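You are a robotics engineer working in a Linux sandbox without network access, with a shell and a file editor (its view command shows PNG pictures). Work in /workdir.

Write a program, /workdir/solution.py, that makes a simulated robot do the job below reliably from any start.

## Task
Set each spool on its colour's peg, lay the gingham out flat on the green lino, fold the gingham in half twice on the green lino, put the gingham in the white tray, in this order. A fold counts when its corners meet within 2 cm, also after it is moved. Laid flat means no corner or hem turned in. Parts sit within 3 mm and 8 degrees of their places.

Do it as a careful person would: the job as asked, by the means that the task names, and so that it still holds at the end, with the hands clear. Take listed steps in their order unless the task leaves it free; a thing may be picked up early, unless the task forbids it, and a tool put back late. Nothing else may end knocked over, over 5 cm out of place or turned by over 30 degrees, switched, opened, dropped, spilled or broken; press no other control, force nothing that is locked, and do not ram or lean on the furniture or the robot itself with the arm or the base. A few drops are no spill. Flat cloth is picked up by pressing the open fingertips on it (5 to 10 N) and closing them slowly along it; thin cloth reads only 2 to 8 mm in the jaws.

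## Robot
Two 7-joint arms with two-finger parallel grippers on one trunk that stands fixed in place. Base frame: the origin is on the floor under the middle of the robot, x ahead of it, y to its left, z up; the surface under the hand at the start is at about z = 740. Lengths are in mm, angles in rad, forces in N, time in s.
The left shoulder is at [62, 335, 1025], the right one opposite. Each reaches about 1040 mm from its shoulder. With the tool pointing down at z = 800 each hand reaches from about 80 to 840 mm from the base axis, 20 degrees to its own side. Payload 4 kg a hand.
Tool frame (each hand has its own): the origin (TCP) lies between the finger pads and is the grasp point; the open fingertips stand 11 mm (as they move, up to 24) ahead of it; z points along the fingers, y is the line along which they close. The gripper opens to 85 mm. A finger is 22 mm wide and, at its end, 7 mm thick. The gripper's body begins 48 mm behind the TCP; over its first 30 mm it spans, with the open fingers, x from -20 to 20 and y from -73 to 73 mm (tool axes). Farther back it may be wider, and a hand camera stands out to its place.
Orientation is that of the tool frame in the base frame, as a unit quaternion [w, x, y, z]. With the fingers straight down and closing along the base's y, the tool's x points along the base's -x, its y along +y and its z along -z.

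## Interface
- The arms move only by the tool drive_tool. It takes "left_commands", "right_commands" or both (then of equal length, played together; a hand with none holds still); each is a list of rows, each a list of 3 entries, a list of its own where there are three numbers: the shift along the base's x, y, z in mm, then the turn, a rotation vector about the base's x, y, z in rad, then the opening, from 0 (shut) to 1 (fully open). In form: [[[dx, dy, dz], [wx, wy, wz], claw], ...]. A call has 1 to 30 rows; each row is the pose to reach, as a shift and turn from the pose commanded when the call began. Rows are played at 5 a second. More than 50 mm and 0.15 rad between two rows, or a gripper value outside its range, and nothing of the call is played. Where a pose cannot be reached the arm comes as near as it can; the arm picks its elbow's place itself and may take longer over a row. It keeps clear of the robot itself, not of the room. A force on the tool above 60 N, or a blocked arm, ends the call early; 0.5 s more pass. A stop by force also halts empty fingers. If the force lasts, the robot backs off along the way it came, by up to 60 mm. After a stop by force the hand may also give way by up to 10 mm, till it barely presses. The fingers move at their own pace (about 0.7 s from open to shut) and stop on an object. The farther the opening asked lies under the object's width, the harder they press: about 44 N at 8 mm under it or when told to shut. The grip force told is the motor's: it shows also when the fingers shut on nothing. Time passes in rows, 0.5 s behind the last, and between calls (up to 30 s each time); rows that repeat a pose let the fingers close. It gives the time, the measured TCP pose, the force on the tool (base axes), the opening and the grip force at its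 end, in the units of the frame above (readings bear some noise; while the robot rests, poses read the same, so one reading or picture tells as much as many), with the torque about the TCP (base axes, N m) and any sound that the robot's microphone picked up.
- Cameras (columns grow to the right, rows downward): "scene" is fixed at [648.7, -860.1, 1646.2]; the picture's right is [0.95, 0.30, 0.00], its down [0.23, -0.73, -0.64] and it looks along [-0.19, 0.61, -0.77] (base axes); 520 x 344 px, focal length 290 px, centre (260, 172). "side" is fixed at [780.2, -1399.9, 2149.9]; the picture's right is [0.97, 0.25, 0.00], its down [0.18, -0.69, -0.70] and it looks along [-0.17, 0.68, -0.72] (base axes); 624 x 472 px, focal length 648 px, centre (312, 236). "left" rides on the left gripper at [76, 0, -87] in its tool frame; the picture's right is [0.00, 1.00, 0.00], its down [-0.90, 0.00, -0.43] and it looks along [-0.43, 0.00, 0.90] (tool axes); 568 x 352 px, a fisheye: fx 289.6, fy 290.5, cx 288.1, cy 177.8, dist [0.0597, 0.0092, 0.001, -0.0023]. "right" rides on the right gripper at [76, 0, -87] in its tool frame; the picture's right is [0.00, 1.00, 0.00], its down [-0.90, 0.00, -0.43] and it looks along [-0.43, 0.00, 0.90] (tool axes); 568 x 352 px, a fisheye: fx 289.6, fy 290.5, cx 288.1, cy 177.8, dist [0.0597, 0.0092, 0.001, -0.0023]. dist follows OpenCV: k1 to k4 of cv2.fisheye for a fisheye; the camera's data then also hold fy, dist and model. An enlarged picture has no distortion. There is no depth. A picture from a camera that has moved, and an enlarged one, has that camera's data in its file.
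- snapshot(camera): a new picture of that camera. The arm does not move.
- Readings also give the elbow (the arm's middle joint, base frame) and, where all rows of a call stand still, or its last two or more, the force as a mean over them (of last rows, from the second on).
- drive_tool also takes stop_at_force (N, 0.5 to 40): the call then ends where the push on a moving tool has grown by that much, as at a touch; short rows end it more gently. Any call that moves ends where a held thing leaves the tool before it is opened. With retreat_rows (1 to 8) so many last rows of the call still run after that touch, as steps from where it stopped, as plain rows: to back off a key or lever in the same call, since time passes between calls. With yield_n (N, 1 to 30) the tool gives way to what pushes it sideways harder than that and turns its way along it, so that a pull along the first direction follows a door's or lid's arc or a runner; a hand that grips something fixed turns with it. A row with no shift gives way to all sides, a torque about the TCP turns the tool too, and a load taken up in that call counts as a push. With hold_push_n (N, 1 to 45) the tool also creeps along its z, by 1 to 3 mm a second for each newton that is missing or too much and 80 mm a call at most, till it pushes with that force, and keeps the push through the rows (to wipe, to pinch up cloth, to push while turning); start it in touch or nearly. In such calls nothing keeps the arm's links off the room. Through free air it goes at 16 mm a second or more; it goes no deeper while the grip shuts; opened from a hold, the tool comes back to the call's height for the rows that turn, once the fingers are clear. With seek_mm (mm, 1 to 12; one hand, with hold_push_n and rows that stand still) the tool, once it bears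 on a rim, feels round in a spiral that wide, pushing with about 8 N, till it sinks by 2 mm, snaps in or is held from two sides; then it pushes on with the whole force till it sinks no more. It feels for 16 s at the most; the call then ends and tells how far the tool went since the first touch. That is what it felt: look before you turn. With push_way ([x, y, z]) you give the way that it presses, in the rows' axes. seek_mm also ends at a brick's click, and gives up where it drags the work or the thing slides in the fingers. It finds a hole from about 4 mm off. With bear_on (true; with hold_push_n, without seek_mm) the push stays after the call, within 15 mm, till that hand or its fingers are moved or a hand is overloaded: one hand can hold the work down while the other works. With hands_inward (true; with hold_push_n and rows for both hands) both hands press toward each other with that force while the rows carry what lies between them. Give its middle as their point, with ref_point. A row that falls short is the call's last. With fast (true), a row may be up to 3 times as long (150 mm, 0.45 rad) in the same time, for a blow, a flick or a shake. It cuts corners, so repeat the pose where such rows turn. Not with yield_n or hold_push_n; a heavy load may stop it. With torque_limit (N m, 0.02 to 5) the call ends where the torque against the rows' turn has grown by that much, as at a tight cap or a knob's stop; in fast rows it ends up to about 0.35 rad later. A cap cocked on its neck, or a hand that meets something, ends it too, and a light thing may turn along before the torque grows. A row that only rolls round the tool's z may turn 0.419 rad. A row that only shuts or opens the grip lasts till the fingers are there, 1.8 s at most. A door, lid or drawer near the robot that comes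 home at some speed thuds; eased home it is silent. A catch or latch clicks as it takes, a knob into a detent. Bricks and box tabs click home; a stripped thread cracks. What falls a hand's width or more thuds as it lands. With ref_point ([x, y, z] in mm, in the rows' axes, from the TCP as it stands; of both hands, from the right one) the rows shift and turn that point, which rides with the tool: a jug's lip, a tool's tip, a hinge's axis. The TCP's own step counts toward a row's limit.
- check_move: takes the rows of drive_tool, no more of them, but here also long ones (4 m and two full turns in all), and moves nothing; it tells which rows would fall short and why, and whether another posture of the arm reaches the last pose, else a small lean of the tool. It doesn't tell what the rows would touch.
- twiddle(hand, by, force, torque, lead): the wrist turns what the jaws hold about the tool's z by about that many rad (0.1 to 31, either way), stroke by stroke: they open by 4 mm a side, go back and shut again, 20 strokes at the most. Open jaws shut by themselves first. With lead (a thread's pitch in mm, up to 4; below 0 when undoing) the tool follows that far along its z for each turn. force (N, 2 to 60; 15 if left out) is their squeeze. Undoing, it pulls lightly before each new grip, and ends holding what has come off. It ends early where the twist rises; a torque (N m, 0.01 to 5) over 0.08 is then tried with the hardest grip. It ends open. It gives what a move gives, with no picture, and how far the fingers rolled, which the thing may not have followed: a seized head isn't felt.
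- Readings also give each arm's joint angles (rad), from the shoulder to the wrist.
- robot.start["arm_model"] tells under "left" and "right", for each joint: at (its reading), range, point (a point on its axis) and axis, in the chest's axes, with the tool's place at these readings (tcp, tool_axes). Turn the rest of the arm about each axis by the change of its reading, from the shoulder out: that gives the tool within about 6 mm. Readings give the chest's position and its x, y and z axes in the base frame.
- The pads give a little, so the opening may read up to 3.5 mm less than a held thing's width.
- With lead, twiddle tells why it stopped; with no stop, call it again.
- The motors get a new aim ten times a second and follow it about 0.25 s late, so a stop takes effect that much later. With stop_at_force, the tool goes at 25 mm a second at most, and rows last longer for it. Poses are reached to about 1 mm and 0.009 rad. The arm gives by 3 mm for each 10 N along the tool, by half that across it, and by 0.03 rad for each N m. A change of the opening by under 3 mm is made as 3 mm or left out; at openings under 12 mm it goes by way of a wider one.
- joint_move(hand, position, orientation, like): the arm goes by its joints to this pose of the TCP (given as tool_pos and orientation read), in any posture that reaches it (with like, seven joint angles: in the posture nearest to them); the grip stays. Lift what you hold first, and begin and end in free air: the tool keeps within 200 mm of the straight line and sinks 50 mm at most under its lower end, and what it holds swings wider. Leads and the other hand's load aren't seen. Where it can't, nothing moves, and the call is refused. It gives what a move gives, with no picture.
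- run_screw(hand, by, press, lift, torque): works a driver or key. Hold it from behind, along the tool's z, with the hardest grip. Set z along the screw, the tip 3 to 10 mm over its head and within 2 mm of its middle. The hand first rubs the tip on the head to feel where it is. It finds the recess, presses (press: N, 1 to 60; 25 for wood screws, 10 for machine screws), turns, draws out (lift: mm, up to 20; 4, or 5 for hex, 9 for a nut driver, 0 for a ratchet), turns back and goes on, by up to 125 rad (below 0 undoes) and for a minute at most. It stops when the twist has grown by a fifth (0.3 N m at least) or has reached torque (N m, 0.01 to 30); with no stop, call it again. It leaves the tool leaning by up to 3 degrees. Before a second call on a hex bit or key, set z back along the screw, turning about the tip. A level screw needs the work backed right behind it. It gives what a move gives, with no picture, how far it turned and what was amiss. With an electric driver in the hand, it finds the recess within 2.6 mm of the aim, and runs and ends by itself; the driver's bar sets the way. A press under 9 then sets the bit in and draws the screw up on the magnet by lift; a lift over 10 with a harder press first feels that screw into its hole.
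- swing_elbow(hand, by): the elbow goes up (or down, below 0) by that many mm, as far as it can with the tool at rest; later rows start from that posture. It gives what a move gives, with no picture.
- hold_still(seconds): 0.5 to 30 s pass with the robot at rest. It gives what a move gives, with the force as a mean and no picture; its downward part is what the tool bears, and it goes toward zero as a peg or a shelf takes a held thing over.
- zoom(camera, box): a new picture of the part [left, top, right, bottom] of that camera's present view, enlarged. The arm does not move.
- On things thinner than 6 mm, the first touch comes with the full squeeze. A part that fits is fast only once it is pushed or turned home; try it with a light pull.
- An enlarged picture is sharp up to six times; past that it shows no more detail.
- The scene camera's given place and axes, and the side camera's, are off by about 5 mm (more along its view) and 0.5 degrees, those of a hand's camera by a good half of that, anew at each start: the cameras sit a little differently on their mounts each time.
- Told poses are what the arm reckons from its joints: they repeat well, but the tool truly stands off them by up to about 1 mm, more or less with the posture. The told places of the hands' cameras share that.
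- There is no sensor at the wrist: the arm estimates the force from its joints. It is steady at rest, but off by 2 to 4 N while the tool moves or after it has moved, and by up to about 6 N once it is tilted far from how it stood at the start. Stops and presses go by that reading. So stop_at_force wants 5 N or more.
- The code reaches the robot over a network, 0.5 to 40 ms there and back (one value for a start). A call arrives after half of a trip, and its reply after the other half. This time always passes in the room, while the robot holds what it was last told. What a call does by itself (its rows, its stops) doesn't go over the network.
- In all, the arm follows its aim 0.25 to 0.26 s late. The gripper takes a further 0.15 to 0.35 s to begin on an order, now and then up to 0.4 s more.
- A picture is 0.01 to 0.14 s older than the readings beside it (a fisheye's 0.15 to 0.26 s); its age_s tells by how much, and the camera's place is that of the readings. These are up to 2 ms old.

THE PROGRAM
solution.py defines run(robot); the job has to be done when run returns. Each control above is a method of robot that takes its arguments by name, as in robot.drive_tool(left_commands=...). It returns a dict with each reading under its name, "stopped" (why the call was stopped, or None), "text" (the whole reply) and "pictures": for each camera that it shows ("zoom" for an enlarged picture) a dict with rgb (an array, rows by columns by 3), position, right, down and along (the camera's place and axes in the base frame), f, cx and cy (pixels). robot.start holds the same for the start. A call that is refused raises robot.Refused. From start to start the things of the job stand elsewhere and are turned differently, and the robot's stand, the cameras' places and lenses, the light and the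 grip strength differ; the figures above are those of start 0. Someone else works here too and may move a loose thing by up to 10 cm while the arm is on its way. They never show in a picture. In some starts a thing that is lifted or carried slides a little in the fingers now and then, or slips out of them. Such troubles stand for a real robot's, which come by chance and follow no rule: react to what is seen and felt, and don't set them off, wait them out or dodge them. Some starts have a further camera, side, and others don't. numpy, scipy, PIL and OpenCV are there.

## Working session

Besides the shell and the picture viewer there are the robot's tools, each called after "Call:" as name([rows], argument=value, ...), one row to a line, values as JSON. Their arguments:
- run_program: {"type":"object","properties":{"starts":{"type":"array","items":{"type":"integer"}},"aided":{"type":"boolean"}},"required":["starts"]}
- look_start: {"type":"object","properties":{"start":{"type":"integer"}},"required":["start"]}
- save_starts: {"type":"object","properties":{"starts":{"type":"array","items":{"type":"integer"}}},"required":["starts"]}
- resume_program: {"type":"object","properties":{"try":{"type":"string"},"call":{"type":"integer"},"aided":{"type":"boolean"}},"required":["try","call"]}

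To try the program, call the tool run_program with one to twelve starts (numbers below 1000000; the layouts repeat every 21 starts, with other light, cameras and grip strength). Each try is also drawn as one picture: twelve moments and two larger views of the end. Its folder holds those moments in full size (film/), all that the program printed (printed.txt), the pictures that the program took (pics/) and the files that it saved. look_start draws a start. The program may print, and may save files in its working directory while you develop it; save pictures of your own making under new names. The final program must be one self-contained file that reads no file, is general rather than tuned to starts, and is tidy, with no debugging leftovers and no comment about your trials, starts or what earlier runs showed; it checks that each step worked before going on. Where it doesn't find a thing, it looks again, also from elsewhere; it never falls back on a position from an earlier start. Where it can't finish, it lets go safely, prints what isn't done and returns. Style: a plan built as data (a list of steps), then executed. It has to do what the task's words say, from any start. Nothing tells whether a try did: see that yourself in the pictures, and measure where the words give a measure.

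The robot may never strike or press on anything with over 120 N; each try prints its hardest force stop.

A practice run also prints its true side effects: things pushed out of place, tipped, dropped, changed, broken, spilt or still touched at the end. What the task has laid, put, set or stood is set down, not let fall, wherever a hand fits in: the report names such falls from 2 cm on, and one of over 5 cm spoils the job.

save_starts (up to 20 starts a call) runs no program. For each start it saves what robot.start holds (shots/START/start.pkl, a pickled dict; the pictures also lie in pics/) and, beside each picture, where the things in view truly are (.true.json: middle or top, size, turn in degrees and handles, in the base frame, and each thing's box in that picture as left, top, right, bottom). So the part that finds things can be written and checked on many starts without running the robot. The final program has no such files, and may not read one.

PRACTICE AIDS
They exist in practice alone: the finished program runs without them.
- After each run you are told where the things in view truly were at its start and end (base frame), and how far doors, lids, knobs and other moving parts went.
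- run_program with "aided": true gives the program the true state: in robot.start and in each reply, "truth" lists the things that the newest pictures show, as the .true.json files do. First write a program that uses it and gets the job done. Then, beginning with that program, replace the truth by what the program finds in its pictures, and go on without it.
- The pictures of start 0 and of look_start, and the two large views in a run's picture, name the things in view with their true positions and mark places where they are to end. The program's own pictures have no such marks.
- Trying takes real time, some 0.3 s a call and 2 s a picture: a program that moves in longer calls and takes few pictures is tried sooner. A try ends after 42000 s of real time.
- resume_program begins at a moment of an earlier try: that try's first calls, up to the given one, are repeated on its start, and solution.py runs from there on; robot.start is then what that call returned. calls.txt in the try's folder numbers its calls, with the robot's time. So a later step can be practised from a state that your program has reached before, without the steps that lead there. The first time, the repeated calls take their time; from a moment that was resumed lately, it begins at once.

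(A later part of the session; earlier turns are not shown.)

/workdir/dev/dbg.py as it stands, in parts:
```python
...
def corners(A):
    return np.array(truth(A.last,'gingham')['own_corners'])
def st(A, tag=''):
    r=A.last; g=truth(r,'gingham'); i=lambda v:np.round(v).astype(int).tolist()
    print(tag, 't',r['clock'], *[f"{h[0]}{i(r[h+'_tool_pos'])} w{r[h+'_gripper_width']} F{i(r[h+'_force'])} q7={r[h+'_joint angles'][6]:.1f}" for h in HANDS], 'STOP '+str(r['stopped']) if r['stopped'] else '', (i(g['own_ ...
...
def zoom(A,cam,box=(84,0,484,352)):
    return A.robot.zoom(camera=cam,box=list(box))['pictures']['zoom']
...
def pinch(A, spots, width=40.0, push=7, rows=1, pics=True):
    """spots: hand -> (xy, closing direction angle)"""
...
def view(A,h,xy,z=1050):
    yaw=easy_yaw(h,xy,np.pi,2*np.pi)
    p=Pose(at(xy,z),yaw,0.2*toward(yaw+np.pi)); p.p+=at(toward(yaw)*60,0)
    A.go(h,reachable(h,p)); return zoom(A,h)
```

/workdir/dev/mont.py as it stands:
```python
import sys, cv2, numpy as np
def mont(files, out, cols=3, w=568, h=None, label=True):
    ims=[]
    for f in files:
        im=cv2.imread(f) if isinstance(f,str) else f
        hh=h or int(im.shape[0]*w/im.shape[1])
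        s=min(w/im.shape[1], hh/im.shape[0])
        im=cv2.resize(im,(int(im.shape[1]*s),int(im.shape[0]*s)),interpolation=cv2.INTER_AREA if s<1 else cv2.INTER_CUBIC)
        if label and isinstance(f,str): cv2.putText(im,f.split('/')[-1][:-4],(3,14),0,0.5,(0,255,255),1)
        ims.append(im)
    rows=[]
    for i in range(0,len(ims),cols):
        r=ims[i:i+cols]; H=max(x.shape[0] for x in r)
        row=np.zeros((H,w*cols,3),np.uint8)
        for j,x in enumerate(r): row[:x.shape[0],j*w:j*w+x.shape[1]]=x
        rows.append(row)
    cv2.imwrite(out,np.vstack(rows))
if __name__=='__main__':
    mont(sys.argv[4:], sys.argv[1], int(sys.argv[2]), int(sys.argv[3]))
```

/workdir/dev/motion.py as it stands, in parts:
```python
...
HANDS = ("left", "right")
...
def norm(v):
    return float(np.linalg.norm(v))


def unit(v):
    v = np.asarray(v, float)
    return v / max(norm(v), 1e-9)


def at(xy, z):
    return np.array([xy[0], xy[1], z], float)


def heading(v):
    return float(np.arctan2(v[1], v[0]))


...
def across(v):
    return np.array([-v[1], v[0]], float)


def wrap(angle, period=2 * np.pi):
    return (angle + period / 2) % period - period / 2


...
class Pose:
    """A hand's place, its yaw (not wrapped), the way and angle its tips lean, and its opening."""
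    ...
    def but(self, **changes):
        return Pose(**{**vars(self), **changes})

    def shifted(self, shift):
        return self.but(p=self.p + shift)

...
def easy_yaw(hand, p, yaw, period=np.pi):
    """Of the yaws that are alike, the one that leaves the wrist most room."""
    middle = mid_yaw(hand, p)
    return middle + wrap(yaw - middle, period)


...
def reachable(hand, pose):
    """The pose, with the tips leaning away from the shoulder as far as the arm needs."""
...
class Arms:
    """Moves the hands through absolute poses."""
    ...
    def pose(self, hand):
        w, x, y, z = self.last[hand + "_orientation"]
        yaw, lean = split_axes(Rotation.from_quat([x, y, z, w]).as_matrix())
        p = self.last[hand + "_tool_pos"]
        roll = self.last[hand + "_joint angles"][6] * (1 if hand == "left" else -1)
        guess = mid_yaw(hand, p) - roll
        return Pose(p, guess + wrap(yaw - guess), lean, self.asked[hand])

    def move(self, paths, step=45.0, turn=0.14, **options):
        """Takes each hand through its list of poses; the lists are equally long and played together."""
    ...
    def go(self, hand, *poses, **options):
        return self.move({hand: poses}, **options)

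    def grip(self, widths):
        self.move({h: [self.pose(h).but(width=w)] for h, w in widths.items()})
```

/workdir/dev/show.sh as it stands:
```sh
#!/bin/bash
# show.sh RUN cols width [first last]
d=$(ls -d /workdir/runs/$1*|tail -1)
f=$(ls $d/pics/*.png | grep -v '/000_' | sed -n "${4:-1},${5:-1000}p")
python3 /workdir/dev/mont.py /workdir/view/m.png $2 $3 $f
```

Call:
run_program(starts=[0], aided=true)

```text
start 0: the program ran to its end; ended at 55 s after 28 calls; force stops 0; side effects: cover fabric is still touched; picture: runs/007_start0/film.png
truly, at the start (base frame, mm): red linen spool middle [565.0, 176.0, 769.0], turned 163.0 degrees; green linen spool middle [574.0, 238.0, 769.0], turned -177.0 degrees; blue linen spool middle [334.0, 231.0, 769.0], turned -153.0 degrees; yellow linen spool middle [383.0, 207.0, 769.0], turned -90.0 degrees; black linen spool middle [503.0, 207.0, 769.0], turned -90.0 degrees; gingham middle [723.0, 247.0, 761.0], its own corners [[741.0, 226.0, 743.0], [740.0, 115.0, 752.0], [776.0, 162.0, 754.0], [647.0, 346.0, 741.0]], 26% lying open; green lino top [540.0, -85.0, 740.0], turned -90.0 degrees; fabric tray top [432.0, -390.0, 744.0], turned -80.0 degrees; thread stand middle [443.0, 295.0, 772.0], turned -90.0 degrees; thread board middle [443.0, 255.0, 744.0], turned -90.0 degrees
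truly, at the end (base frame, mm): red linen spool middle [565.0, 176.0, 769.0], turned 163.0 degrees; green linen spool middle [574.0, 238.0, 769.0], turned -177.0 degrees; blue linen spool middle [334.0, 231.0, 769.0], turned -153.0 degrees; yellow linen spool middle [383.0, 207.0, 769.0], turned -90.0 degrees; black linen spool middle [503.0, 207.0, 769.0], turned -90.0 degrees; gingham middle [549.0, -64.0, 768.0], its own corners [[507.0, -54.0, 742.0], [644.0, -168.0, 850.0], [551.0, 5.0, 751.0], [450.0, 35.0, 748.0]], 25% lying open; green lino top [540.0, -85.0, 740.0], turned -90.0 degrees; fabric tray top [432.0, -390.0, 744.0], turned -80.0 degrees; thread board middle [443.0, 255.0, 744.0], turned -90.0 degrees; yellow painting t-shirt middle [716.0, -410.0, 775.0], its own corners (two of the hem, then the upper outer ends) [[797.0, -414.0, 742.0], [721.0, -433.0, 741.0], [700.0, -311.0, 741.0], [777.0, -483.0, 743.0]], the middle of its top edge [624.0, -357.0, 742.0], 17% lying open; thread stand middle [443.0, 295.0, 772.0], turned -90.0 degrees; mailer leaflet middle [932.0, -320.0, 873.0], turned -90.0 degrees; white tray middle [432.0, -390.0, 755.0], turned -80.0 degrees; binding leaflet middle [932.0, 150.0, 873.0], turned -90.0 degrees
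a t 5.4 l[601, 247, 950] w50.4 F[0, -1, 0] q7=-0.1 r[450, -401, 1000] w85.2 F[0, 1, -1] q7=0.3  ([[741, 226, 743], [740, 115, 752], [776, 162, 754], [647, 346, 741]], 0.26)
up t 17.0 l[400, -70, 1100] w3.2 F[1, 0, -1] q7=-0.9 r[450, -400, 1000] w85.2 F[-2, 1, -1] q7=0.3  ([[437, -24, 797], [407, -144, 844], [462, -90, 1014], [331, -66, 931]], 0.11)
laid t 20.4 l[620, 130, 830] w3.2 F[0, -1, 0] q7=-0.3 r[450, -400, 1000] w85.2 F[-2, 1, -1] q7=0.3  ([[477, 15, 742], [510, -48, 767], [662, 78, 754], [503, 92, 761]], 0.22)
 over t 25.6 l[620, 130, 830] w3.2 F[0, -1, 0] q7=-0.3 r[522, -29, 768] w39.6 F[-1, -1, 0] q7=-0.9  ([[477, 15, 742], [512, -36, 766], [662, 79, 753], [503, 91, 761]], 0.22)
 press t 26.6 l[619, 130, 830] w3.2 F[0, -1, 0] q7=-0.3 r[523, -28, 765] w40.4 F[-2, -1, 8] q7=-0.9  ([[477, 15, 742], [517, -33, 768], [661, 78, 753], [503, 91, 761]], 0.22)
 shut t 28.1 l[620, 130, 830] w3.2 F[0, -1, 0] q7=-0.3 r[523, -28, 766] w2.8 F[0, 2, 7] q7=-0.9  ([[477, 14, 742], [507, -26, 764], [654, 67, 760], [504, 91, 762]], 0.22)
 lifted t 28.9 l[620, 130, 830] w3.2 F[0, -1, 0] q7=-0.3 r[520, -30, 790] w2.8 F[2, 0, 0] q7=-0.9  ([[477, 15, 742], [505, -29, 788], [656, 64, 761], [505, 90, 762]], 0.22)
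rel t 32.6 l[480, 350, 1001] w85.2 F[0, 0, 0] q7=-0.7 r[521, -30, 792] w2.8 F[1, 0, -1] q7=-0.9  ([[477, 14, 742], [505, -28, 789], [655, 64, 741], [505, 90, 761]], 0.24)
hang t 37.3 l[480, 350, 1000] w85.2 F[-1, 0, 0] q7=-0.7 r[380, 91, 1228] w2.8 F[-1, 0, -2] q7=-1.4  ([[359, 114, 937], [364, 94, 1224], [468, 68, 890], [414, 54, 755]], 0.1)
laid t 42.5 l[480, 350, 1000] w85.2 F[-1, 0, 0] q7=-0.7 r[660, -170, 853] w2.8 F[-2, -1, -2] q7=-0.7  ([[510, -56, 741], [644, -168, 850], [561, 7, 753], [452, 36, 741]], 0.27)
 over t 47.4 l[468, 20, 769] w40.4 F[-1, 0, 2] q7=-0.1 r[660, -170, 852] w2.8 F[0, 0, -1] q7=-0.7  ([[510, -56, 741], [644, -168, 850], [560, 7, 752], [453, 37, 741]], 0.26)
 press t 48.3 l[469, 21, 768] w40.8 F[-2, 1, 8] q7=-0.1 r[660, -170, 852] w2.8 F[0, 1, -1] q7=-0.7  ([[510, -55, 741], [644, -168, 850], [560, 7, 752], [453, 37, 741]], 0.26)
 shut t 53.9 l[470, 20, 768] w4.0 F[-1, 0, 6] q7=-0.1 r[660, -170, 852] w2.8 F[0, 1, -1] q7=-0.7  ([[507, -54, 741], [644, -168, 850], [554, 4, 744], [451, 33, 741]], 0.25)
 lifted t 55.2 l[467, 21, 794] w2.4 F[1, 0, 0] q7=-0.1 r[660, -170, 852] w2.8 F[-1, 1, 0] q7=-0.7  ([[507, -54, 742], [644, -168, 850], [551, 6, 751], [450, 35, 748]], 0.25)
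220.66344118118286
```

```bash
cd /workdir && dev/show.sh 007 4 400; cat runs/007*/calls.txt | tr '\n' ';'
```

```text
1 5.4 s drive_tool;2 6.9 s drive_tool;3 12.5 s drive_tool;4 17.0 s drive_tool;5 20.4 s drive_tool;6 20.4 s snapshot;7 23.6 s drive_tool;8 23.6 s zoom;9 25.6 s drive_tool;10 26.6 s drive_tool;11 26.6 s zoom;12 28.1 s drive_tool;13 28.9 s drive_tool;14 28.9 s zoom;15 30.7 s drive_tool;16 32.6 s drive_tool;17 37.3 s drive_tool;18 37.3 s snapshot;19 42.5 s drive_tool;20 42.5 s snapshot;21 45.0 s drive_tool;22 45.0 s zoom;23 47.4 s drive_tool;24 48.3 s drive_tool;25 48.4 s zoom;26 53.9 s drive_tool;27 55.2 s drive_tool;28 55.3 s zoom;
```

View /workdir/view/m.png

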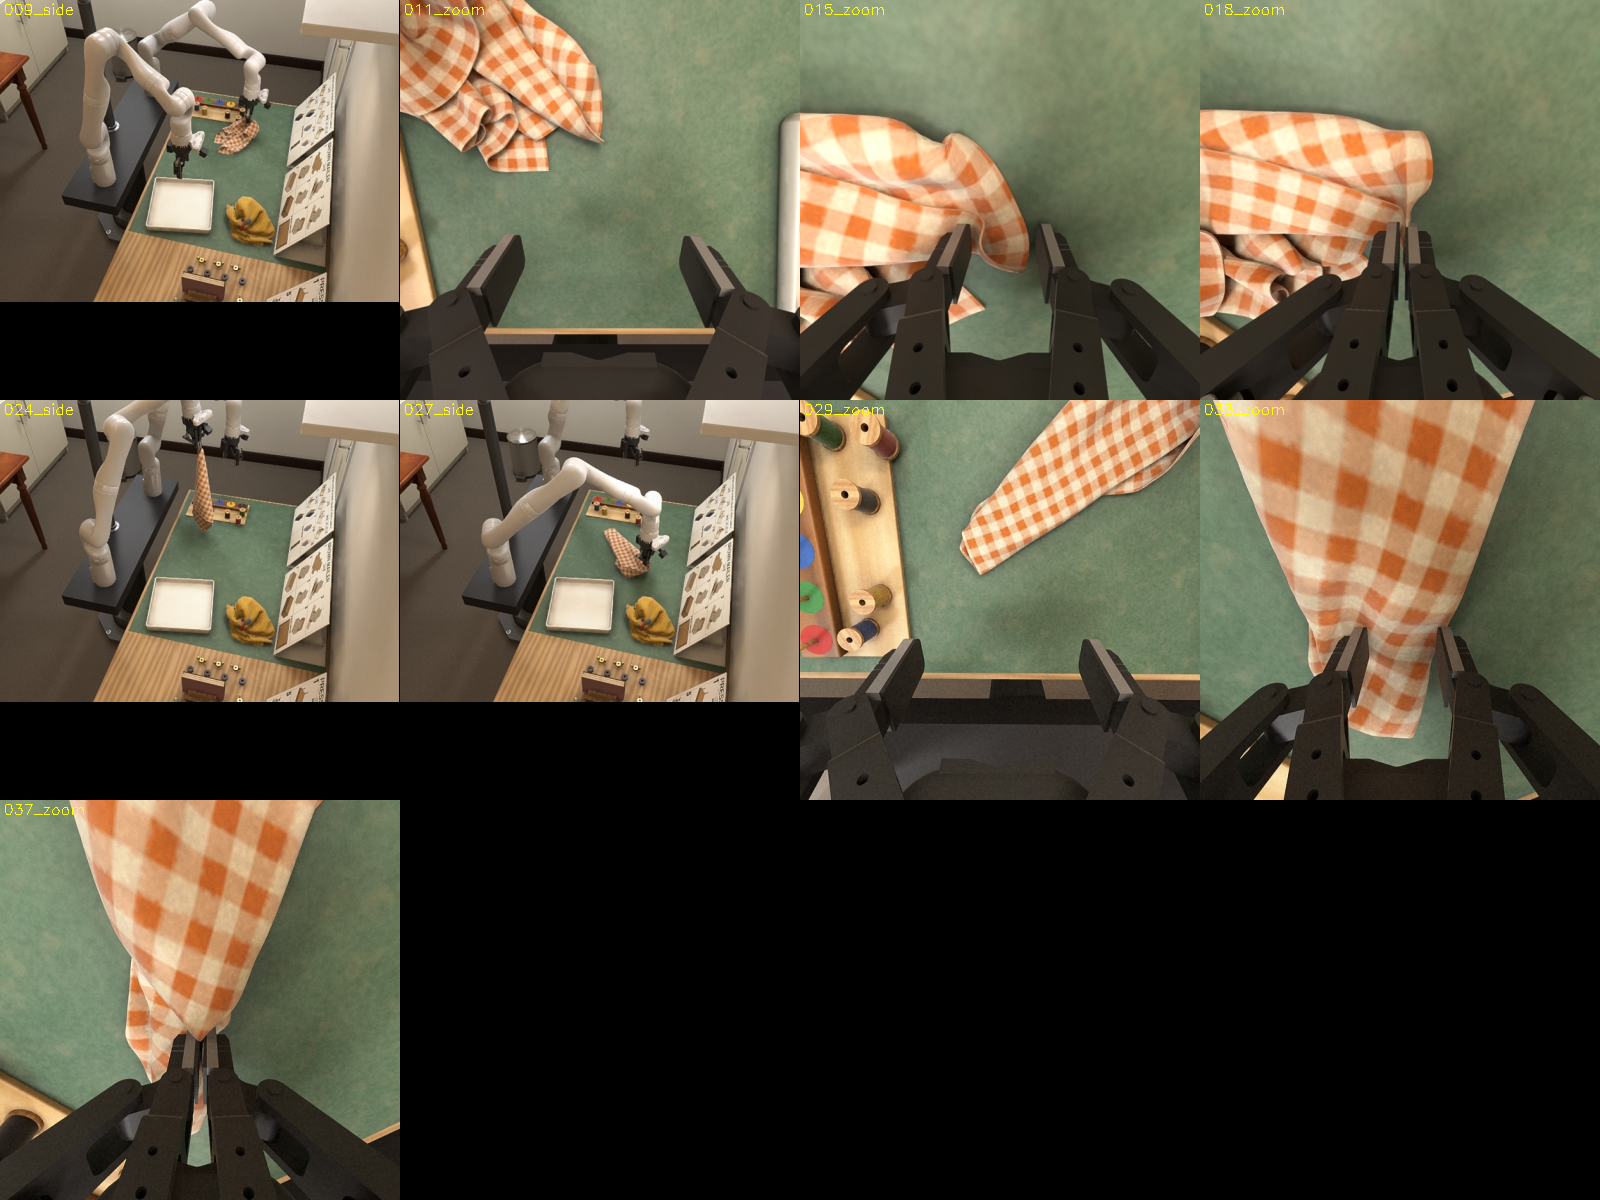

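```bash
cd /workdir && cat > dev/e5.py <<'E'
def run(robot):
    A=Arms(robot); t=time.time()
    l=A.pose('left'); r=A.pose('right')
    u=unit([1,-1]); n=across(u); c=np.array([480.,-70])
    def both(c,z,d,**kw):
        return A.move({'left':[reachable('left',l.but(p=at(c-u*d/2,z),lean=[0,0]))],'right':[reachable('right',r.but(p=at(c+u*d/2,z),lean=[0,0]))]},**kw)
    both(c,1030,360,step=35); st(A,'up')
    for d in (400,420,440):
        both(c,1030,d,stop_at_force=6); st(A,f'd{d}')
        if A.last['stopped']: break
    d=norm(A.pose('left').p-A.pose('right').p)-12; print(d)
    robot.snapshot(camera='side'); zoom(A,'left'); zoom(A,'right')
    both(c+n*20,990,d,step=30)
    both(c+n*230,790,d,step=30); st(A,'laid')
    robot.snapshot(camera='side')
    A.go('left',A.pose('left').but(width=60)); A.go('left',A.pose('left').shifted([0,0,80]))
    view(A,'left',c+n*100,980); st(A,'seen')
    print(time.time()-t)
E
sed -i 's/c=np.array(\[480.,-70\])/c=np.array([420.,-170])/' dev/e5.py
cat dev/motion.py dev/dbg.py dev/e5.py > solution.py
```

```text
(no output)
```

Call:
resume_program(try="007_start0", call=27, aided=true)

```text
start 0: the program ran to its end; ended at 58 s after 1 calls; force stops 0; side effects: cover fabric is still touched; picture: runs/008_start0/film.png
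truly, at the start (base frame, mm): red linen spool middle [565.0, 176.0, 769.0], turned 163.0 degrees; green linen spool middle [574.0, 238.0, 769.0], turned -177.0 degrees; blue linen spool middle [334.0, 231.0, 769.0], turned -153.0 degrees; yellow linen spool middle [383.0, 207.0, 769.0], turned -90.0 degrees; black linen spool middle [503.0, 207.0, 769.0], turned -90.0 degrees; gingham middle [723.0, 247.0, 761.0], its own corners [[741.0, 226.0, 743.0], [740.0, 115.0, 752.0], [776.0, 162.0, 754.0], [647.0, 346.0, 741.0]], 26% lying open; green lino top [540.0, -85.0, 740.0], turned -90.0 degrees; fabric tray top [432.0, -390.0, 744.0], turned -80.0 degrees; thread stand middle [443.0, 295.0, 772.0], turned -90.0 degrees; thread board middle [443.0, 255.0, 744.0], turned -90.0 degrees
truly, at the end (base frame, mm): red linen spool middle [565.0, 176.0, 769.0], turned 163.0 degrees; green linen spool middle [574.0, 238.0, 769.0], turned -177.0 degrees; blue linen spool middle [334.0, 231.0, 769.0], turned -153.0 degrees; yellow linen spool middle [383.0, 207.0, 769.0], turned -90.0 degrees; black linen spool middle [503.0, 207.0, 769.0], turned -90.0 degrees; gingham middle [388.0, -145.0, 963.0], its own corners [[435.0, -217.0, 789.0], [525.0, -289.0, 1028.0], [344.0, -72.0, 942.0], [227.0, -52.0, 897.0]], 15% lying open; green lino top [540.0, -85.0, 740.0], turned -90.0 degrees; fabric tray top [432.0, -390.0, 744.0], turned -80.0 degrees; white tray middle [432.0, -390.0, 755.0], turned -80.0 degrees; yellow painting t-shirt middle [716.0, -410.0, 775.0], its own corners (two of the hem, then the upper outer ends) [[797.0, -414.0, 742.0], [721.0, -433.0, 741.0], [700.0, -311.0, 741.0], [777.0, -483.0, 743.0]], the middle of its top edge [624.0, -357.0, 742.0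], 17% lying open; wing nut middle [577.0, -620.0, 751.0], turned -10.0 degrees; mailer leaflet middle [932.0, -320.0, 873.0], turned -90.0 degrees; thread board middle [443.0, 255.0, 744.0], turned -90.0 degrees; wing nut middle [642.0, -620.0, 751.0], turned 7.0 degrees
  NOT OK {'left': (array([ 293.,  -43., 1030.]), 2.36, array([0., 0.]), array([ 297.,  -46., 1032.]), 2.37, [0.77, 0.349, -0.337, 1.499, 0.12, 1.293, -0.344]), 'right': (array([ 547., -297., 1030.]), 2.59, array([0., 0.]), array([ 541., -291., 1030.]), 2.6, [0.271, 0.45, 0.323, 1.344, -0.154, 1.391, -0.492])} None []
```

```bash
cd /workdir && dev/show.sh 008 3 480
```

```text
ls: cannot access '/workdir/runs/008_start0/pics/*.png': No such file or directory
Traceback (most recent call last):
  File "/workdir/dev/mont.py", line 19, in <module>
    mont(sys.argv[4:], sys.argv[1], int(sys.argv[2]), int(sys.argv[3]))
    ~~~~^^^^^^^^^^^^^^^^^^^^^^^^^^^^^^^^^^^^^^^^^^^^^^^^^^^^^^^^^^^^^^^
  File "/workdir/dev/mont.py", line 17, in mont
    cv2.imwrite(out,np.vstack(rows))
                    ~~~~~~~~~^^^^^^
ValueError: need at least one array to concatenate
```

View /workdir/view/m.png

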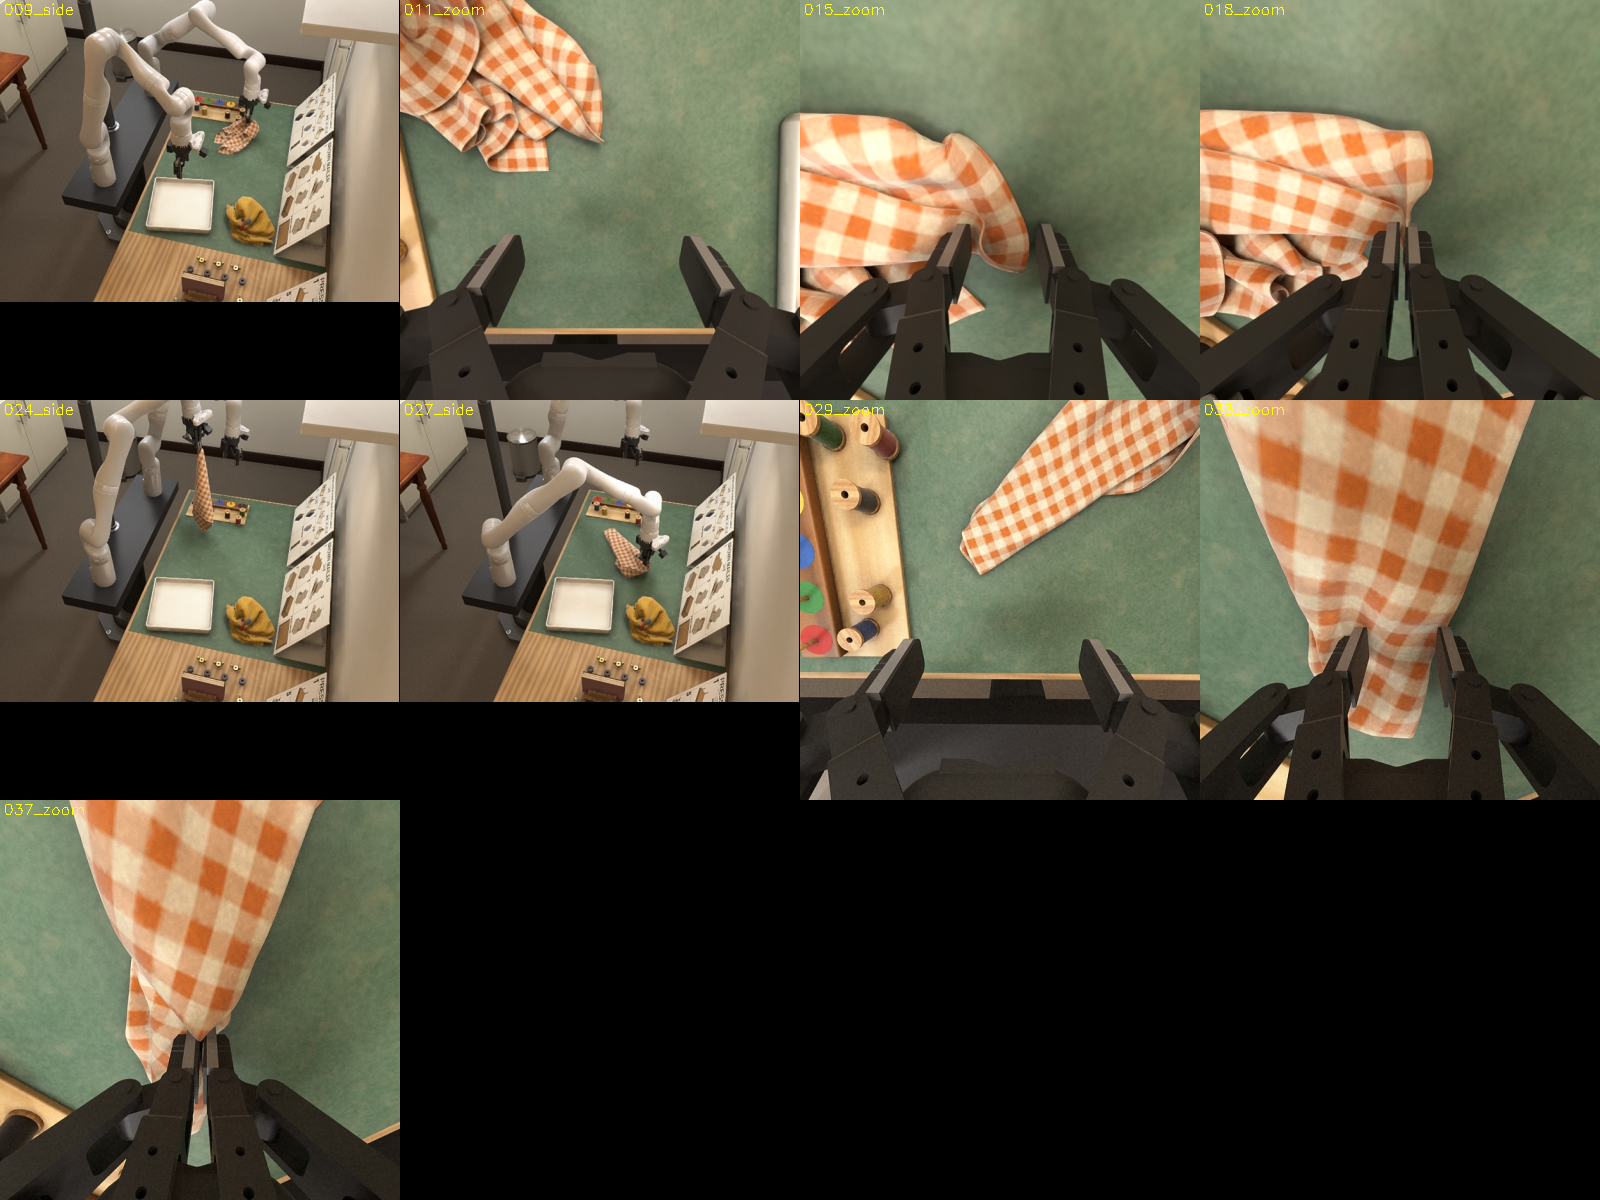

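```bash
cd /workdir && cat > dev/e5.py <<'E'
def run(robot):
    A=Arms(robot); t=time.time(); L=np.array([540.,-85])
    r=A.pose('right').but(lean=[0,0])
    a=L+[-230,205]; b=L+[130,-170]
    A.go('right',*[reachable('right',r.but(p=p)) for p in (at(a,1225),at(a+0.7*(b-a),900),at(b,870))],step=35); st(A,'laid')
    C=corners(A); c=C[np.argmax(np.linalg.norm(C-A.pose('right').p,axis=1))]
    view(A,'left',c[:2],950)
    u=unit(A.pose('right').p[:2]-c[:2])
    pinch(A,{'left':(c[:2]+u*25,heading(u)+np.pi/2)},pics=False)
    l=A.pose('left'); r=A.pose('right')
    d=norm(l.p-r.p); print(d)
    u=np.array([0,-1.]); n=across(u); c=L+[-200,70]
    def both(c,z,d,**kw):
        return A.move({'left':[reachable('left',l.but(p=at(c-u*d/2,z),lean=[0,0],yaw=easy_yaw('left',c-u*d/2,l.yaw-0.78,2*np.pi)))],'right':[reachable('right',r.but(p=at(c+u*d/2,z),lean=[0,0],yaw=r.yaw-0.78))]},**kw)
    both(c,1030,d-10,step=35); st(A,'up')
    both(c,1030,480,stop_at_force=6); st(A,f'stretched')
    d=norm(A.pose('left').p-A.pose('right').p)-8; print(d)
    robot.snapshot(camera='side')
    both(c,1000,d,step=30)
    both(c+n*310,790,d,step=30); st(A,'laid')
    robot.snapshot(camera='side')
    A.go('left',A.pose('left').but(width=60)); A.go('left',A.pose('left').shifted([0,0,80]))
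    view(A,'left',c+n*200,980); st(A,'seen')
    print(time.time()-t)
E
cat dev/motion.py dev/dbg.py dev/e5.py > solution.py; rm view/m.png
```

```text
(no output)
```

Call:
resume_program(try="007_start0", call=17, aided=true)

```text
start 0: the program ran to its end; ended at 73 s after 17 calls; force stops 0; side effects: cover fabric is still touched; picture: runs/009_start0/film.png
truly, at the start (base frame, mm): red linen spool middle [565.0, 176.0, 769.0], turned 163.0 degrees; green linen spool middle [574.0, 238.0, 769.0], turned -177.0 degrees; blue linen spool middle [334.0, 231.0, 769.0], turned -153.0 degrees; yellow linen spool middle [383.0, 207.0, 769.0], turned -90.0 degrees; black linen spool middle [503.0, 207.0, 769.0], turned -90.0 degrees; gingham middle [723.0, 247.0, 761.0], its own corners [[741.0, 226.0, 743.0], [740.0, 115.0, 752.0], [776.0, 162.0, 754.0], [647.0, 346.0, 741.0]], 26% lying open; green lino top [540.0, -85.0, 740.0], turned -90.0 degrees; fabric tray top [432.0, -390.0, 744.0], turned -80.0 degrees; thread stand middle [443.0, 295.0, 772.0], turned -90.0 degrees; thread board middle [443.0, 255.0, 744.0], turned -90.0 degrees
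truly, at the end (base frame, mm): red linen spool middle [569.0, 150.0, 754.0], turned -174.0 degrees; green linen spool middle [574.0, 238.0, 769.0], turned -177.0 degrees; blue linen spool middle [334.0, 231.0, 769.0], turned -153.0 degrees; yellow linen spool middle [383.0, 207.0, 769.0], turned -90.0 degrees; black linen spool middle [503.0, 207.0, 769.0], turned -90.0 degrees; gingham middle [643.0, -64.0, 750.0], its own corners [[467.0, -100.0, 743.0], [640.0, -207.0, 788.0], [582.0, 9.0, 741.0], [674.0, 160.0, 753.0]], 40% lying open; green lino top [540.0, -85.0, 740.0], turned -90.0 degrees; fabric tray top [432.0, -390.0, 744.0], turned -80.0 degrees; yellow painting t-shirt middle [716.0, -410.0, 775.0], its own corners (two of the hem, then the upper outer ends) [[797.0, -414.0, 742.0], [721.0, -433.0, 741.0], [700.0, -311.0, 741.0], [777.0, -483.0, 743.0]], the middle of its top edge [624.0, -357.0, 742.0], 17% lying open; white tray middle [432.0, -390.0, 755.0], turned -80.0 degrees; mailer leaflet middle [932.0, -320.0, 873.0], turned -90.0 degrees; thread board middle [443.0, 255.0, 744.0], turned -90.0 degrees; thread stand middle [443.0, 295.0, 772.0], turned -90.0 degrees; wing nut middle [642.0, -620.0, 751.0], turned 7.0 degrees; wing nut middle [707.0, -620.0, 751.0], turned -2.0 degrees; wing nut middle [577.0, -620.0, 751.0], turned -10.0 degrees
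laid t 43.0 l[480, 350, 1000] w85.2 F[-1, 0, -1] q7=-0.7 r[669, -254, 871] w2.8 F[0, -1, 0] q7=-0.5  ([[516, -108, 743], [653, -252, 869], [551, -18, 766], [414, -28, 744]], 0.31)
 over t 49.0 l[433, -45, 769] w40.4 F[-1, 0, 0] q7=-0.3 r[669, -254, 872] w2.8 F[0, 0, 0] q7=-0.5  ([[516, -108, 743], [653, -252, 870], [551, -18, 766], [414, -28, 744]], 0.31)
 press t 50.0 l[434, -45, 764] w41.2 F[-3, 2, 11] q7=-0.3 r[669, -254, 872] w2.8 F[0, 0, 0] q7=-0.5  ([[516, -109, 743], [653, -252, 870], [550, -19, 765], [414, -28, 742]], 0.31)
 shut t 55.5 l[433, -47, 767] w2.4 F[-1, -2, 6] q7=-0.3 r[669, -254, 872] w2.8 F[0, 0, -1] q7=-0.5  ([[512, -112, 743], [653, -252, 870], [540, -21, 765], [411, -38, 741]], 0.29)
 lifted t 56.5 l[432, -44, 793] w2.4 F[0, 0, -2] q7=-0.3 r[669, -254, 872] w2.8 F[-2, 0, 0] q7=-0.5  ([[512, -112, 743], [653, -252, 870], [542, -20, 764], [407, -44, 751]], 0.29)
326.4071384023333
up t 60.0 l[340, 143, 1029] w2.4 F[0, 1, 0] q7=0.8 r[340, -174, 1029] w2.8 F[0, 2, -1] q7=-1.8  ([[293, -88, 750], [330, -160, 1027], [374, 101, 911], [346, 161, 920]], 0.21)
  NOT OK {'left': (array([ 340.,  225., 1030.]), 1.63, array([0., 0.]), array([ 341.,  194., 1030.]), 1.63, [-0.03, 0.056, -0.499, 1.866, 0.026, 1.225, 1.031]), 'right': (array([ 340., -255., 1030.]), 1.81, array([0., 0.]), array([ 341., -223., 1031.]), 1.81, [0.866, -0.009, 0.51, 1.92, 0.002, 1.225, -1.689])} stopped in row 2 (left hand): the force on the tool changed by as much as was asked; the commanded pose now lies on the row's line, as far along as the tool got ["stopped in row 2 (left hand): the force on the tool changed by as much as was asked; the commanded pose now lies on the row's line, as far along as the tool got"]
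stretched t 63.1 l[341, 194, 1030] w2.4 F[0, -3, 0] q7=1.0 r[341, -223, 1031] w2.8 F[0, 5, 0] q7=-1.7 STOP stopped in row 2 (left hand): the force on the tool changed by as much as was asked; the commanded pose now lies on the row's line, as far along as the tool got ([[357, -62, 798], [330, -210, 1029], [389, 49, 885], [331, 204, 920]], 0.17)
409.00098321227017
laid t 67.2 l[650, 188, 791] w2.4 F[-1, -2, 0] q7=1.1 r[650, -219, 791] w2.8 F[0, 2, 0] q7=-1.3  ([[471, -79, 743], [639, -206, 789], [585, 55, 741], [590, 211, 762]], 0.38)
seen t 72.5 l[481, -15, 981] w85.2 F[1, 0, 0] q7=-0.8 r[650, -220, 790] w2.8 F[-1, 0, 0] q7=-1.3  ([[467, -100, 743], [640, -207, 788], [582, 9, 741], [674, 160, 753]], 0.4)
170.56852746009827
```

```bash
cd /workdir && dev/show.sh 009 2 560
```

```text
(no output)
```

View /workdir/view/m.png

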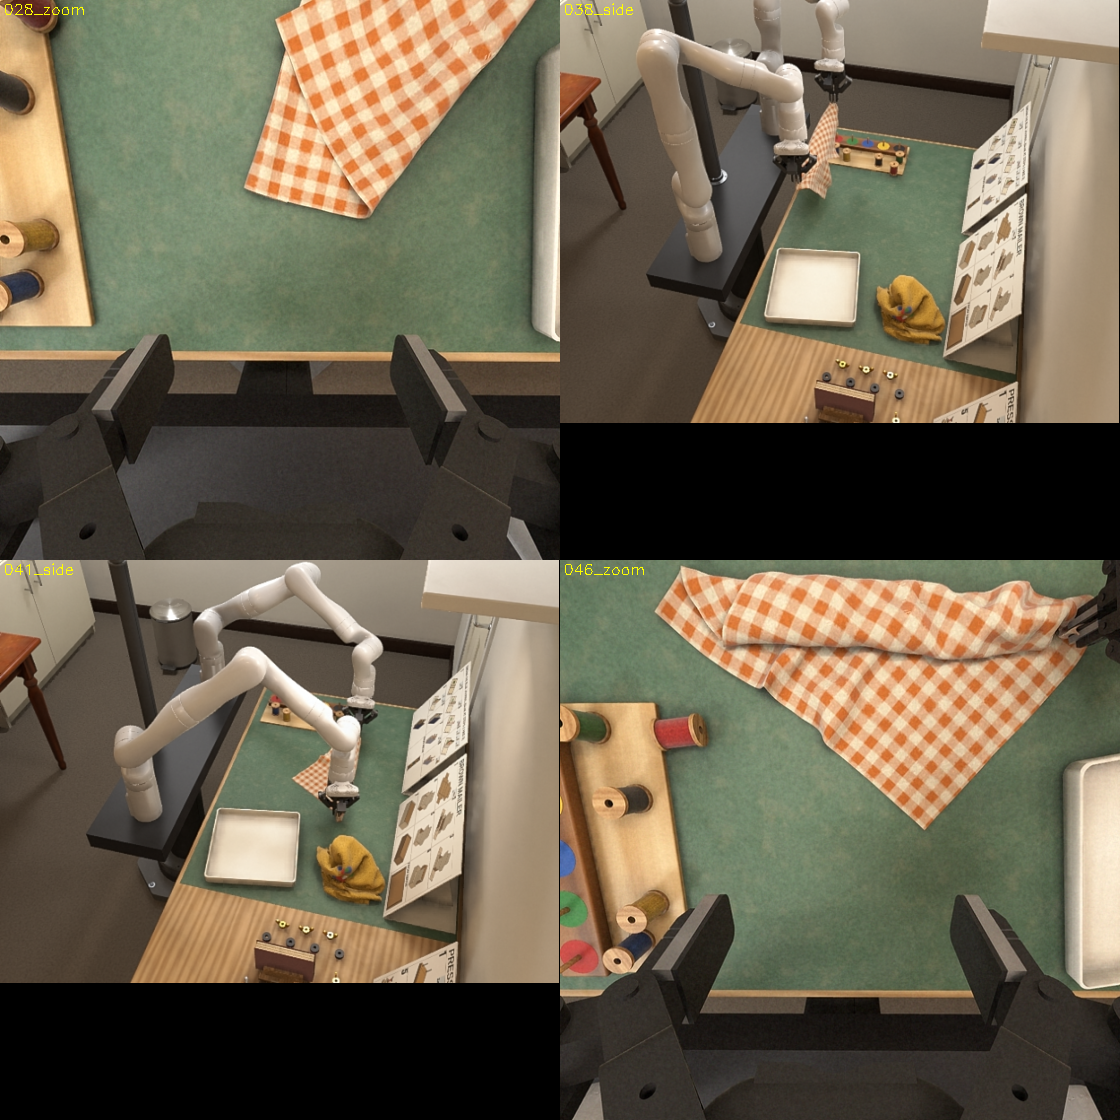

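```bash
cd /workdir
cat > dev/pj.py <<'E'
import json,sys,numpy as np,cv2
def load(f):
    P={k:(np.array(v) if isinstance(v,list) else v) for k,v in json.load(open(f[:-4]+'.json')).items()}
    P['rgb']=cv2.imread(f)[:,:,::-1].copy(); return P
def pj(P,X):
    d=np.array(X,float)-P['position']; return np.array([d@P['right'],d@P['down']])/(d@P['along'])*P['f']+[P['cx'],P['cy']]
E
python3 -c "
import sys; sys.path.insert(0,'dev')
from pj import *
P=load('runs/009_start0/pics/028_zoom.png')
print({k:v for k,v in P.items() if k!='rgb'})
for c in [[516, -108, 743], [551, -18, 766], [414, -28, 744]]: print(pj(P,c)*560/568)
P=load('runs/009_start0/pics/046_zoom.png')
for c in [[467, -100, 743], [640, -207, 788], [582, 9, 741], [674, 160, 753]]: print(pj(P,c)*560/568+560)
"; tail -n +18 runs/009*/calls.txt | tr '\n' ';'
```

```text
{'position': array([ 411.9,  -26.9, 1050.4]), 'right': array([ 0.0028, -1.    , -0.0018]), 'down': array([-0.9707, -0.0031,  0.2402]), 'along': array([-0.2402,  0.001 , -0.9707]), 'f': 315.0, 'cx': 291.7, 'cy': 287.1, 'age_s': 0.214}
[380.70672701  84.61474579]
[277.35488207  22.7885171 ]
[289.32512405 203.94790593]
[925.47722025 832.27093819]
[1079.84959589  640.56811585]
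[825.87018029 722.04808648]
[659.74901315 613.81954761]
18 43.0 s drive_tool;19 46.1 s drive_tool;20 46.1 s zoom;21 49.0 s drive_tool;22 50.0 s drive_tool;23 55.5 s drive_tool;24 56.5 s drive_tool;25 60.0 s drive_tool;26 63.1 s drive_tool;27 63.2 s snapshot;28 64.1 s drive_tool;29 67.2 s drive_tool;30 67.3 s snapshot;31 68.6 s drive_tool;32 69.6 s drive_tool;33 72.5 s drive_tool;34 72.6 s zoom;
```

```bash
cd /workdir && cat > dev/e6.py <<'E'
def run(robot):
    A=Arms(robot); t=time.time(); L=np.array([540.,-85])
    r=A.pose('right')
    A.go('right',r.shifted([-10,0,40]))
    C=corners(A); c=C[0][:2]
    e=unit(C[1][:2]-c); f=unit(C[3][:2]-c); f=across(e)*np.sign(across(e)@f)
    pinch(A,{'left':(c+e*18+f*22,heading(f))},pics=True)
    l=A.pose('left'); r=A.pose('right')
    d=norm(l.p-r.p); print(d)
    u=np.array([0,-1.]); n=across(u); c=L+[-230,70]
    dy=wrap(heading(u)-heading(r.p-l.p)); print(dy,l.yaw,r.yaw)
    def both(c,z,d,**kw):
        return A.move({'left':[reachable('left',l.but(p=at(c-u*d/2,z),lean=[0,0],yaw=l.yaw+dy))],'right':[reachable('right',r.but(p=at(c+u*d/2,z),lean=[0,0],yaw=r.yaw+dy))]},**kw)
    both(c+n*100,1000,d-5,step=35)
    both(c,1160,d-5,step=35); st(A,'up')
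    both(c,1160,400,stop_at_force=5); st(A,f'stretched')
    d=norm(A.pose('left').p-A.pose('right').p)-6; print(d)
    robot.snapshot(camera='side')
    both(c+n*420,770,d,step=25); st(A,'laid')
    robot.snapshot(camera='side')
    A.grip({'left':40,'right':40})
    A.move({h:[A.pose(h).shifted([0,0,80])] for h in HANDS})
    A.go('right',Pose([450,-400,1000],np.pi))
    view(A,'left',c+n*260,1050); st(A,'seen')
    print(time.time()-t)
E
cat dev/motion.py dev/dbg.py dev/e6.py > solution.py; rm view/m.png
```

```text
(no output)
```

Call:
resume_program(try="009_start0", call=33, aided=true)

```text
start 0: the program ran to its end; ended at 100 s after 15 calls; force stops 0; side effects: none; picture: runs/010_start0/film.png
truly, at the start (base frame, mm): red linen spool middle [565.0, 176.0, 769.0], turned 163.0 degrees; green linen spool middle [574.0, 238.0, 769.0], turned -177.0 degrees; blue linen spool middle [334.0, 231.0, 769.0], turned -153.0 degrees; yellow linen spool middle [383.0, 207.0, 769.0], turned -90.0 degrees; black linen spool middle [503.0, 207.0, 769.0], turned -90.0 degrees; gingham middle [723.0, 247.0, 761.0], its own corners [[741.0, 226.0, 743.0], [740.0, 115.0, 752.0], [776.0, 162.0, 754.0], [647.0, 346.0, 741.0]], 26% lying open; green lino top [540.0, -85.0, 740.0], turned -90.0 degrees; fabric tray top [432.0, -390.0, 744.0], turned -80.0 degrees; thread stand middle [443.0, 295.0, 772.0], turned -90.0 degrees; thread board middle [443.0, 255.0, 744.0], turned -90.0 degrees
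truly, at the end (base frame, mm): red linen spool middle [569.0, 150.0, 754.0], turned -174.0 degrees; green linen spool middle [574.0, 238.0, 769.0], turned -177.0 degrees; blue linen spool middle [334.0, 231.0, 769.0], turned -153.0 degrees; yellow linen spool middle [383.0, 207.0, 769.0], turned -90.0 degrees; black linen spool middle [503.0, 207.0, 769.0], turned -90.0 degrees; gingham middle [585.0, -43.0, 744.0], its own corners [[723.0, 118.0, 745.0], [772.0, -136.0, 750.0], [422.0, -228.0, 741.0], [403.0, 129.0, 741.0]], 82% lying open; green lino top [540.0, -85.0, 740.0], turned -90.0 degrees; fabric tray top [432.0, -390.0, 744.0], turned -80.0 degrees; binding leaflet middle [932.0, 150.0, 873.0], turned -90.0 degrees; mailer leaflet middle [932.0, -320.0, 873.0], turned -90.0 degrees; yellow painting t-shirt middle [716.0, -410.0, 775.0], its own corners (two of the hem, then the upper outer ends) [[797.0, -414.0, 742.0], [721.0, -433.0, 741.0], [700.0, -311.0, 741.0], [777.0, -483.0, 743.0]], the middle of its top edge [624.0, -357.0, 742.0], 17% lying open; thread board middle [443.0, 255.0, 744.0], turned -90.0 degrees; thread stand middle [443.0, 295.0, 772.0], turned -90.0 degrees; white tray middle [432.0, -390.0, 755.0], turned -80.0 degrees
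 over t 76.0 l[494, -92, 769] w40.0 F[0, 0, 0] q7=-0.3 r[640, -220, 830] w2.8 F[1, -1, 1] q7=-1.3  ([[467, -100, 743], [630, -207, 828], [582, 9, 741], [674, 160, 753]], 0.4)
 press t 76.9 l[495, -93, 764] w40.0 F[0, 1, 9] q7=-0.3 r[640, -220, 830] w2.8 F[1, -1, 0] q7=-1.3  ([[467, -101, 741], [630, -207, 828], [582, 9, 741], [674, 160, 753]], 0.4)
 shut t 82.5 l[496, -93, 766] w2.8 F[1, 0, 8] q7=-0.3 r[640, -220, 830] w2.8 F[1, 0, 0] q7=-1.3  ([[474, -90, 740], [630, -207, 828], [581, 8, 741], [674, 160, 753]], 0.39)
 lifted t 83.2 l[493, -91, 789] w2.8 F[-1, 0, -2] q7=-0.3 r[640, -220, 830] w2.8 F[1, 0, 0] q7=-1.3  ([[474, -87, 755], [630, -207, 828], [581, 8, 741], [674, 160, 753]], 0.39)
199.84581556790224
-0.8490340661930884 2.551209981288007 1.8061708405929373
up t 88.9 l[310, 83, 1160] w2.8 F[-1, -2, 0] q7=0.6 r[311, -112, 1159] w2.8 F[-3, -1, -2] q7=-2.9  ([[300, 100, 1126], [314, -97, 1160], [260, -174, 821], [318, 131, 811]], 0.13)
  NOT OK {'left': (array([ 310.,  185., 1160.]), 1.7, array([0., 0.]), array([ 310.,  107., 1160.]), 1.7, [0.283, 0.07, -0.48, 1.429, 0.031, 1.648, 0.679]), 'right': (array([ 310., -215., 1160.]), 0.96, array([0., 0.]), array([ 311., -137., 1160.]), 0.96, [1.353, -0.016, 0.7, 1.508, 0.007, 1.644, -2.838])} stopped in row 1 (right hand): the force on the tool changed by as much as was asked; the commanded pose now lies on the row's line, as far along as the tool got ["stopped in row 1 (right hand): the force on the tool changed by as much as was asked; the commanded pose now lies on the row's line, as far along as the tool got"]
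stretched t 90.8 l[310, 107, 1160] w2.8 F[-1, -1, 0] q7=0.7 r[311, -137, 1160] w3.2 F[-1, 1, -1] q7=-2.8 STOP stopped in row 1 (right hand): the force on the tool changed by as much as was asked; the commanded pose now lies on the row's line, as far along as the tool got ([[298, 119, 1129], [315, -121, 1161], [233, -168, 820], [326, 136, 807]], 0.09)
238.20280506169456
laid t 96.2 l[730, 104, 771] w2.8 F[0, 0, 1] q7=1.0 r[730, -133, 777] w3.2 F[-3, 0, 10] q7=-2.3  ([[716, 116, 742], [734, -117, 777], [421, -227, 741], [403, 129, 741]], 0.8)
  NOT OK {'left': (array([730., 104., 851.]), 1.7, array([0.01, 0.  ]), array([730., 104., 850.]), 1.7, [0.274, 1.21, -0.284, 0.429, 0.271, 1.511, 1.047]), 'right': (array([ 731., -133.,  858.]), 0.96, array([ 0.  , -0.01]), array([ 729., -135.,  850.]), 0.96, [0.428, 1.173, 0.62, 0.557, -0.559, 1.497, -2.3])} None []
```

```bash
cd /workdir && dev/show.sh 010 3 480
```

```text
(no output)
```

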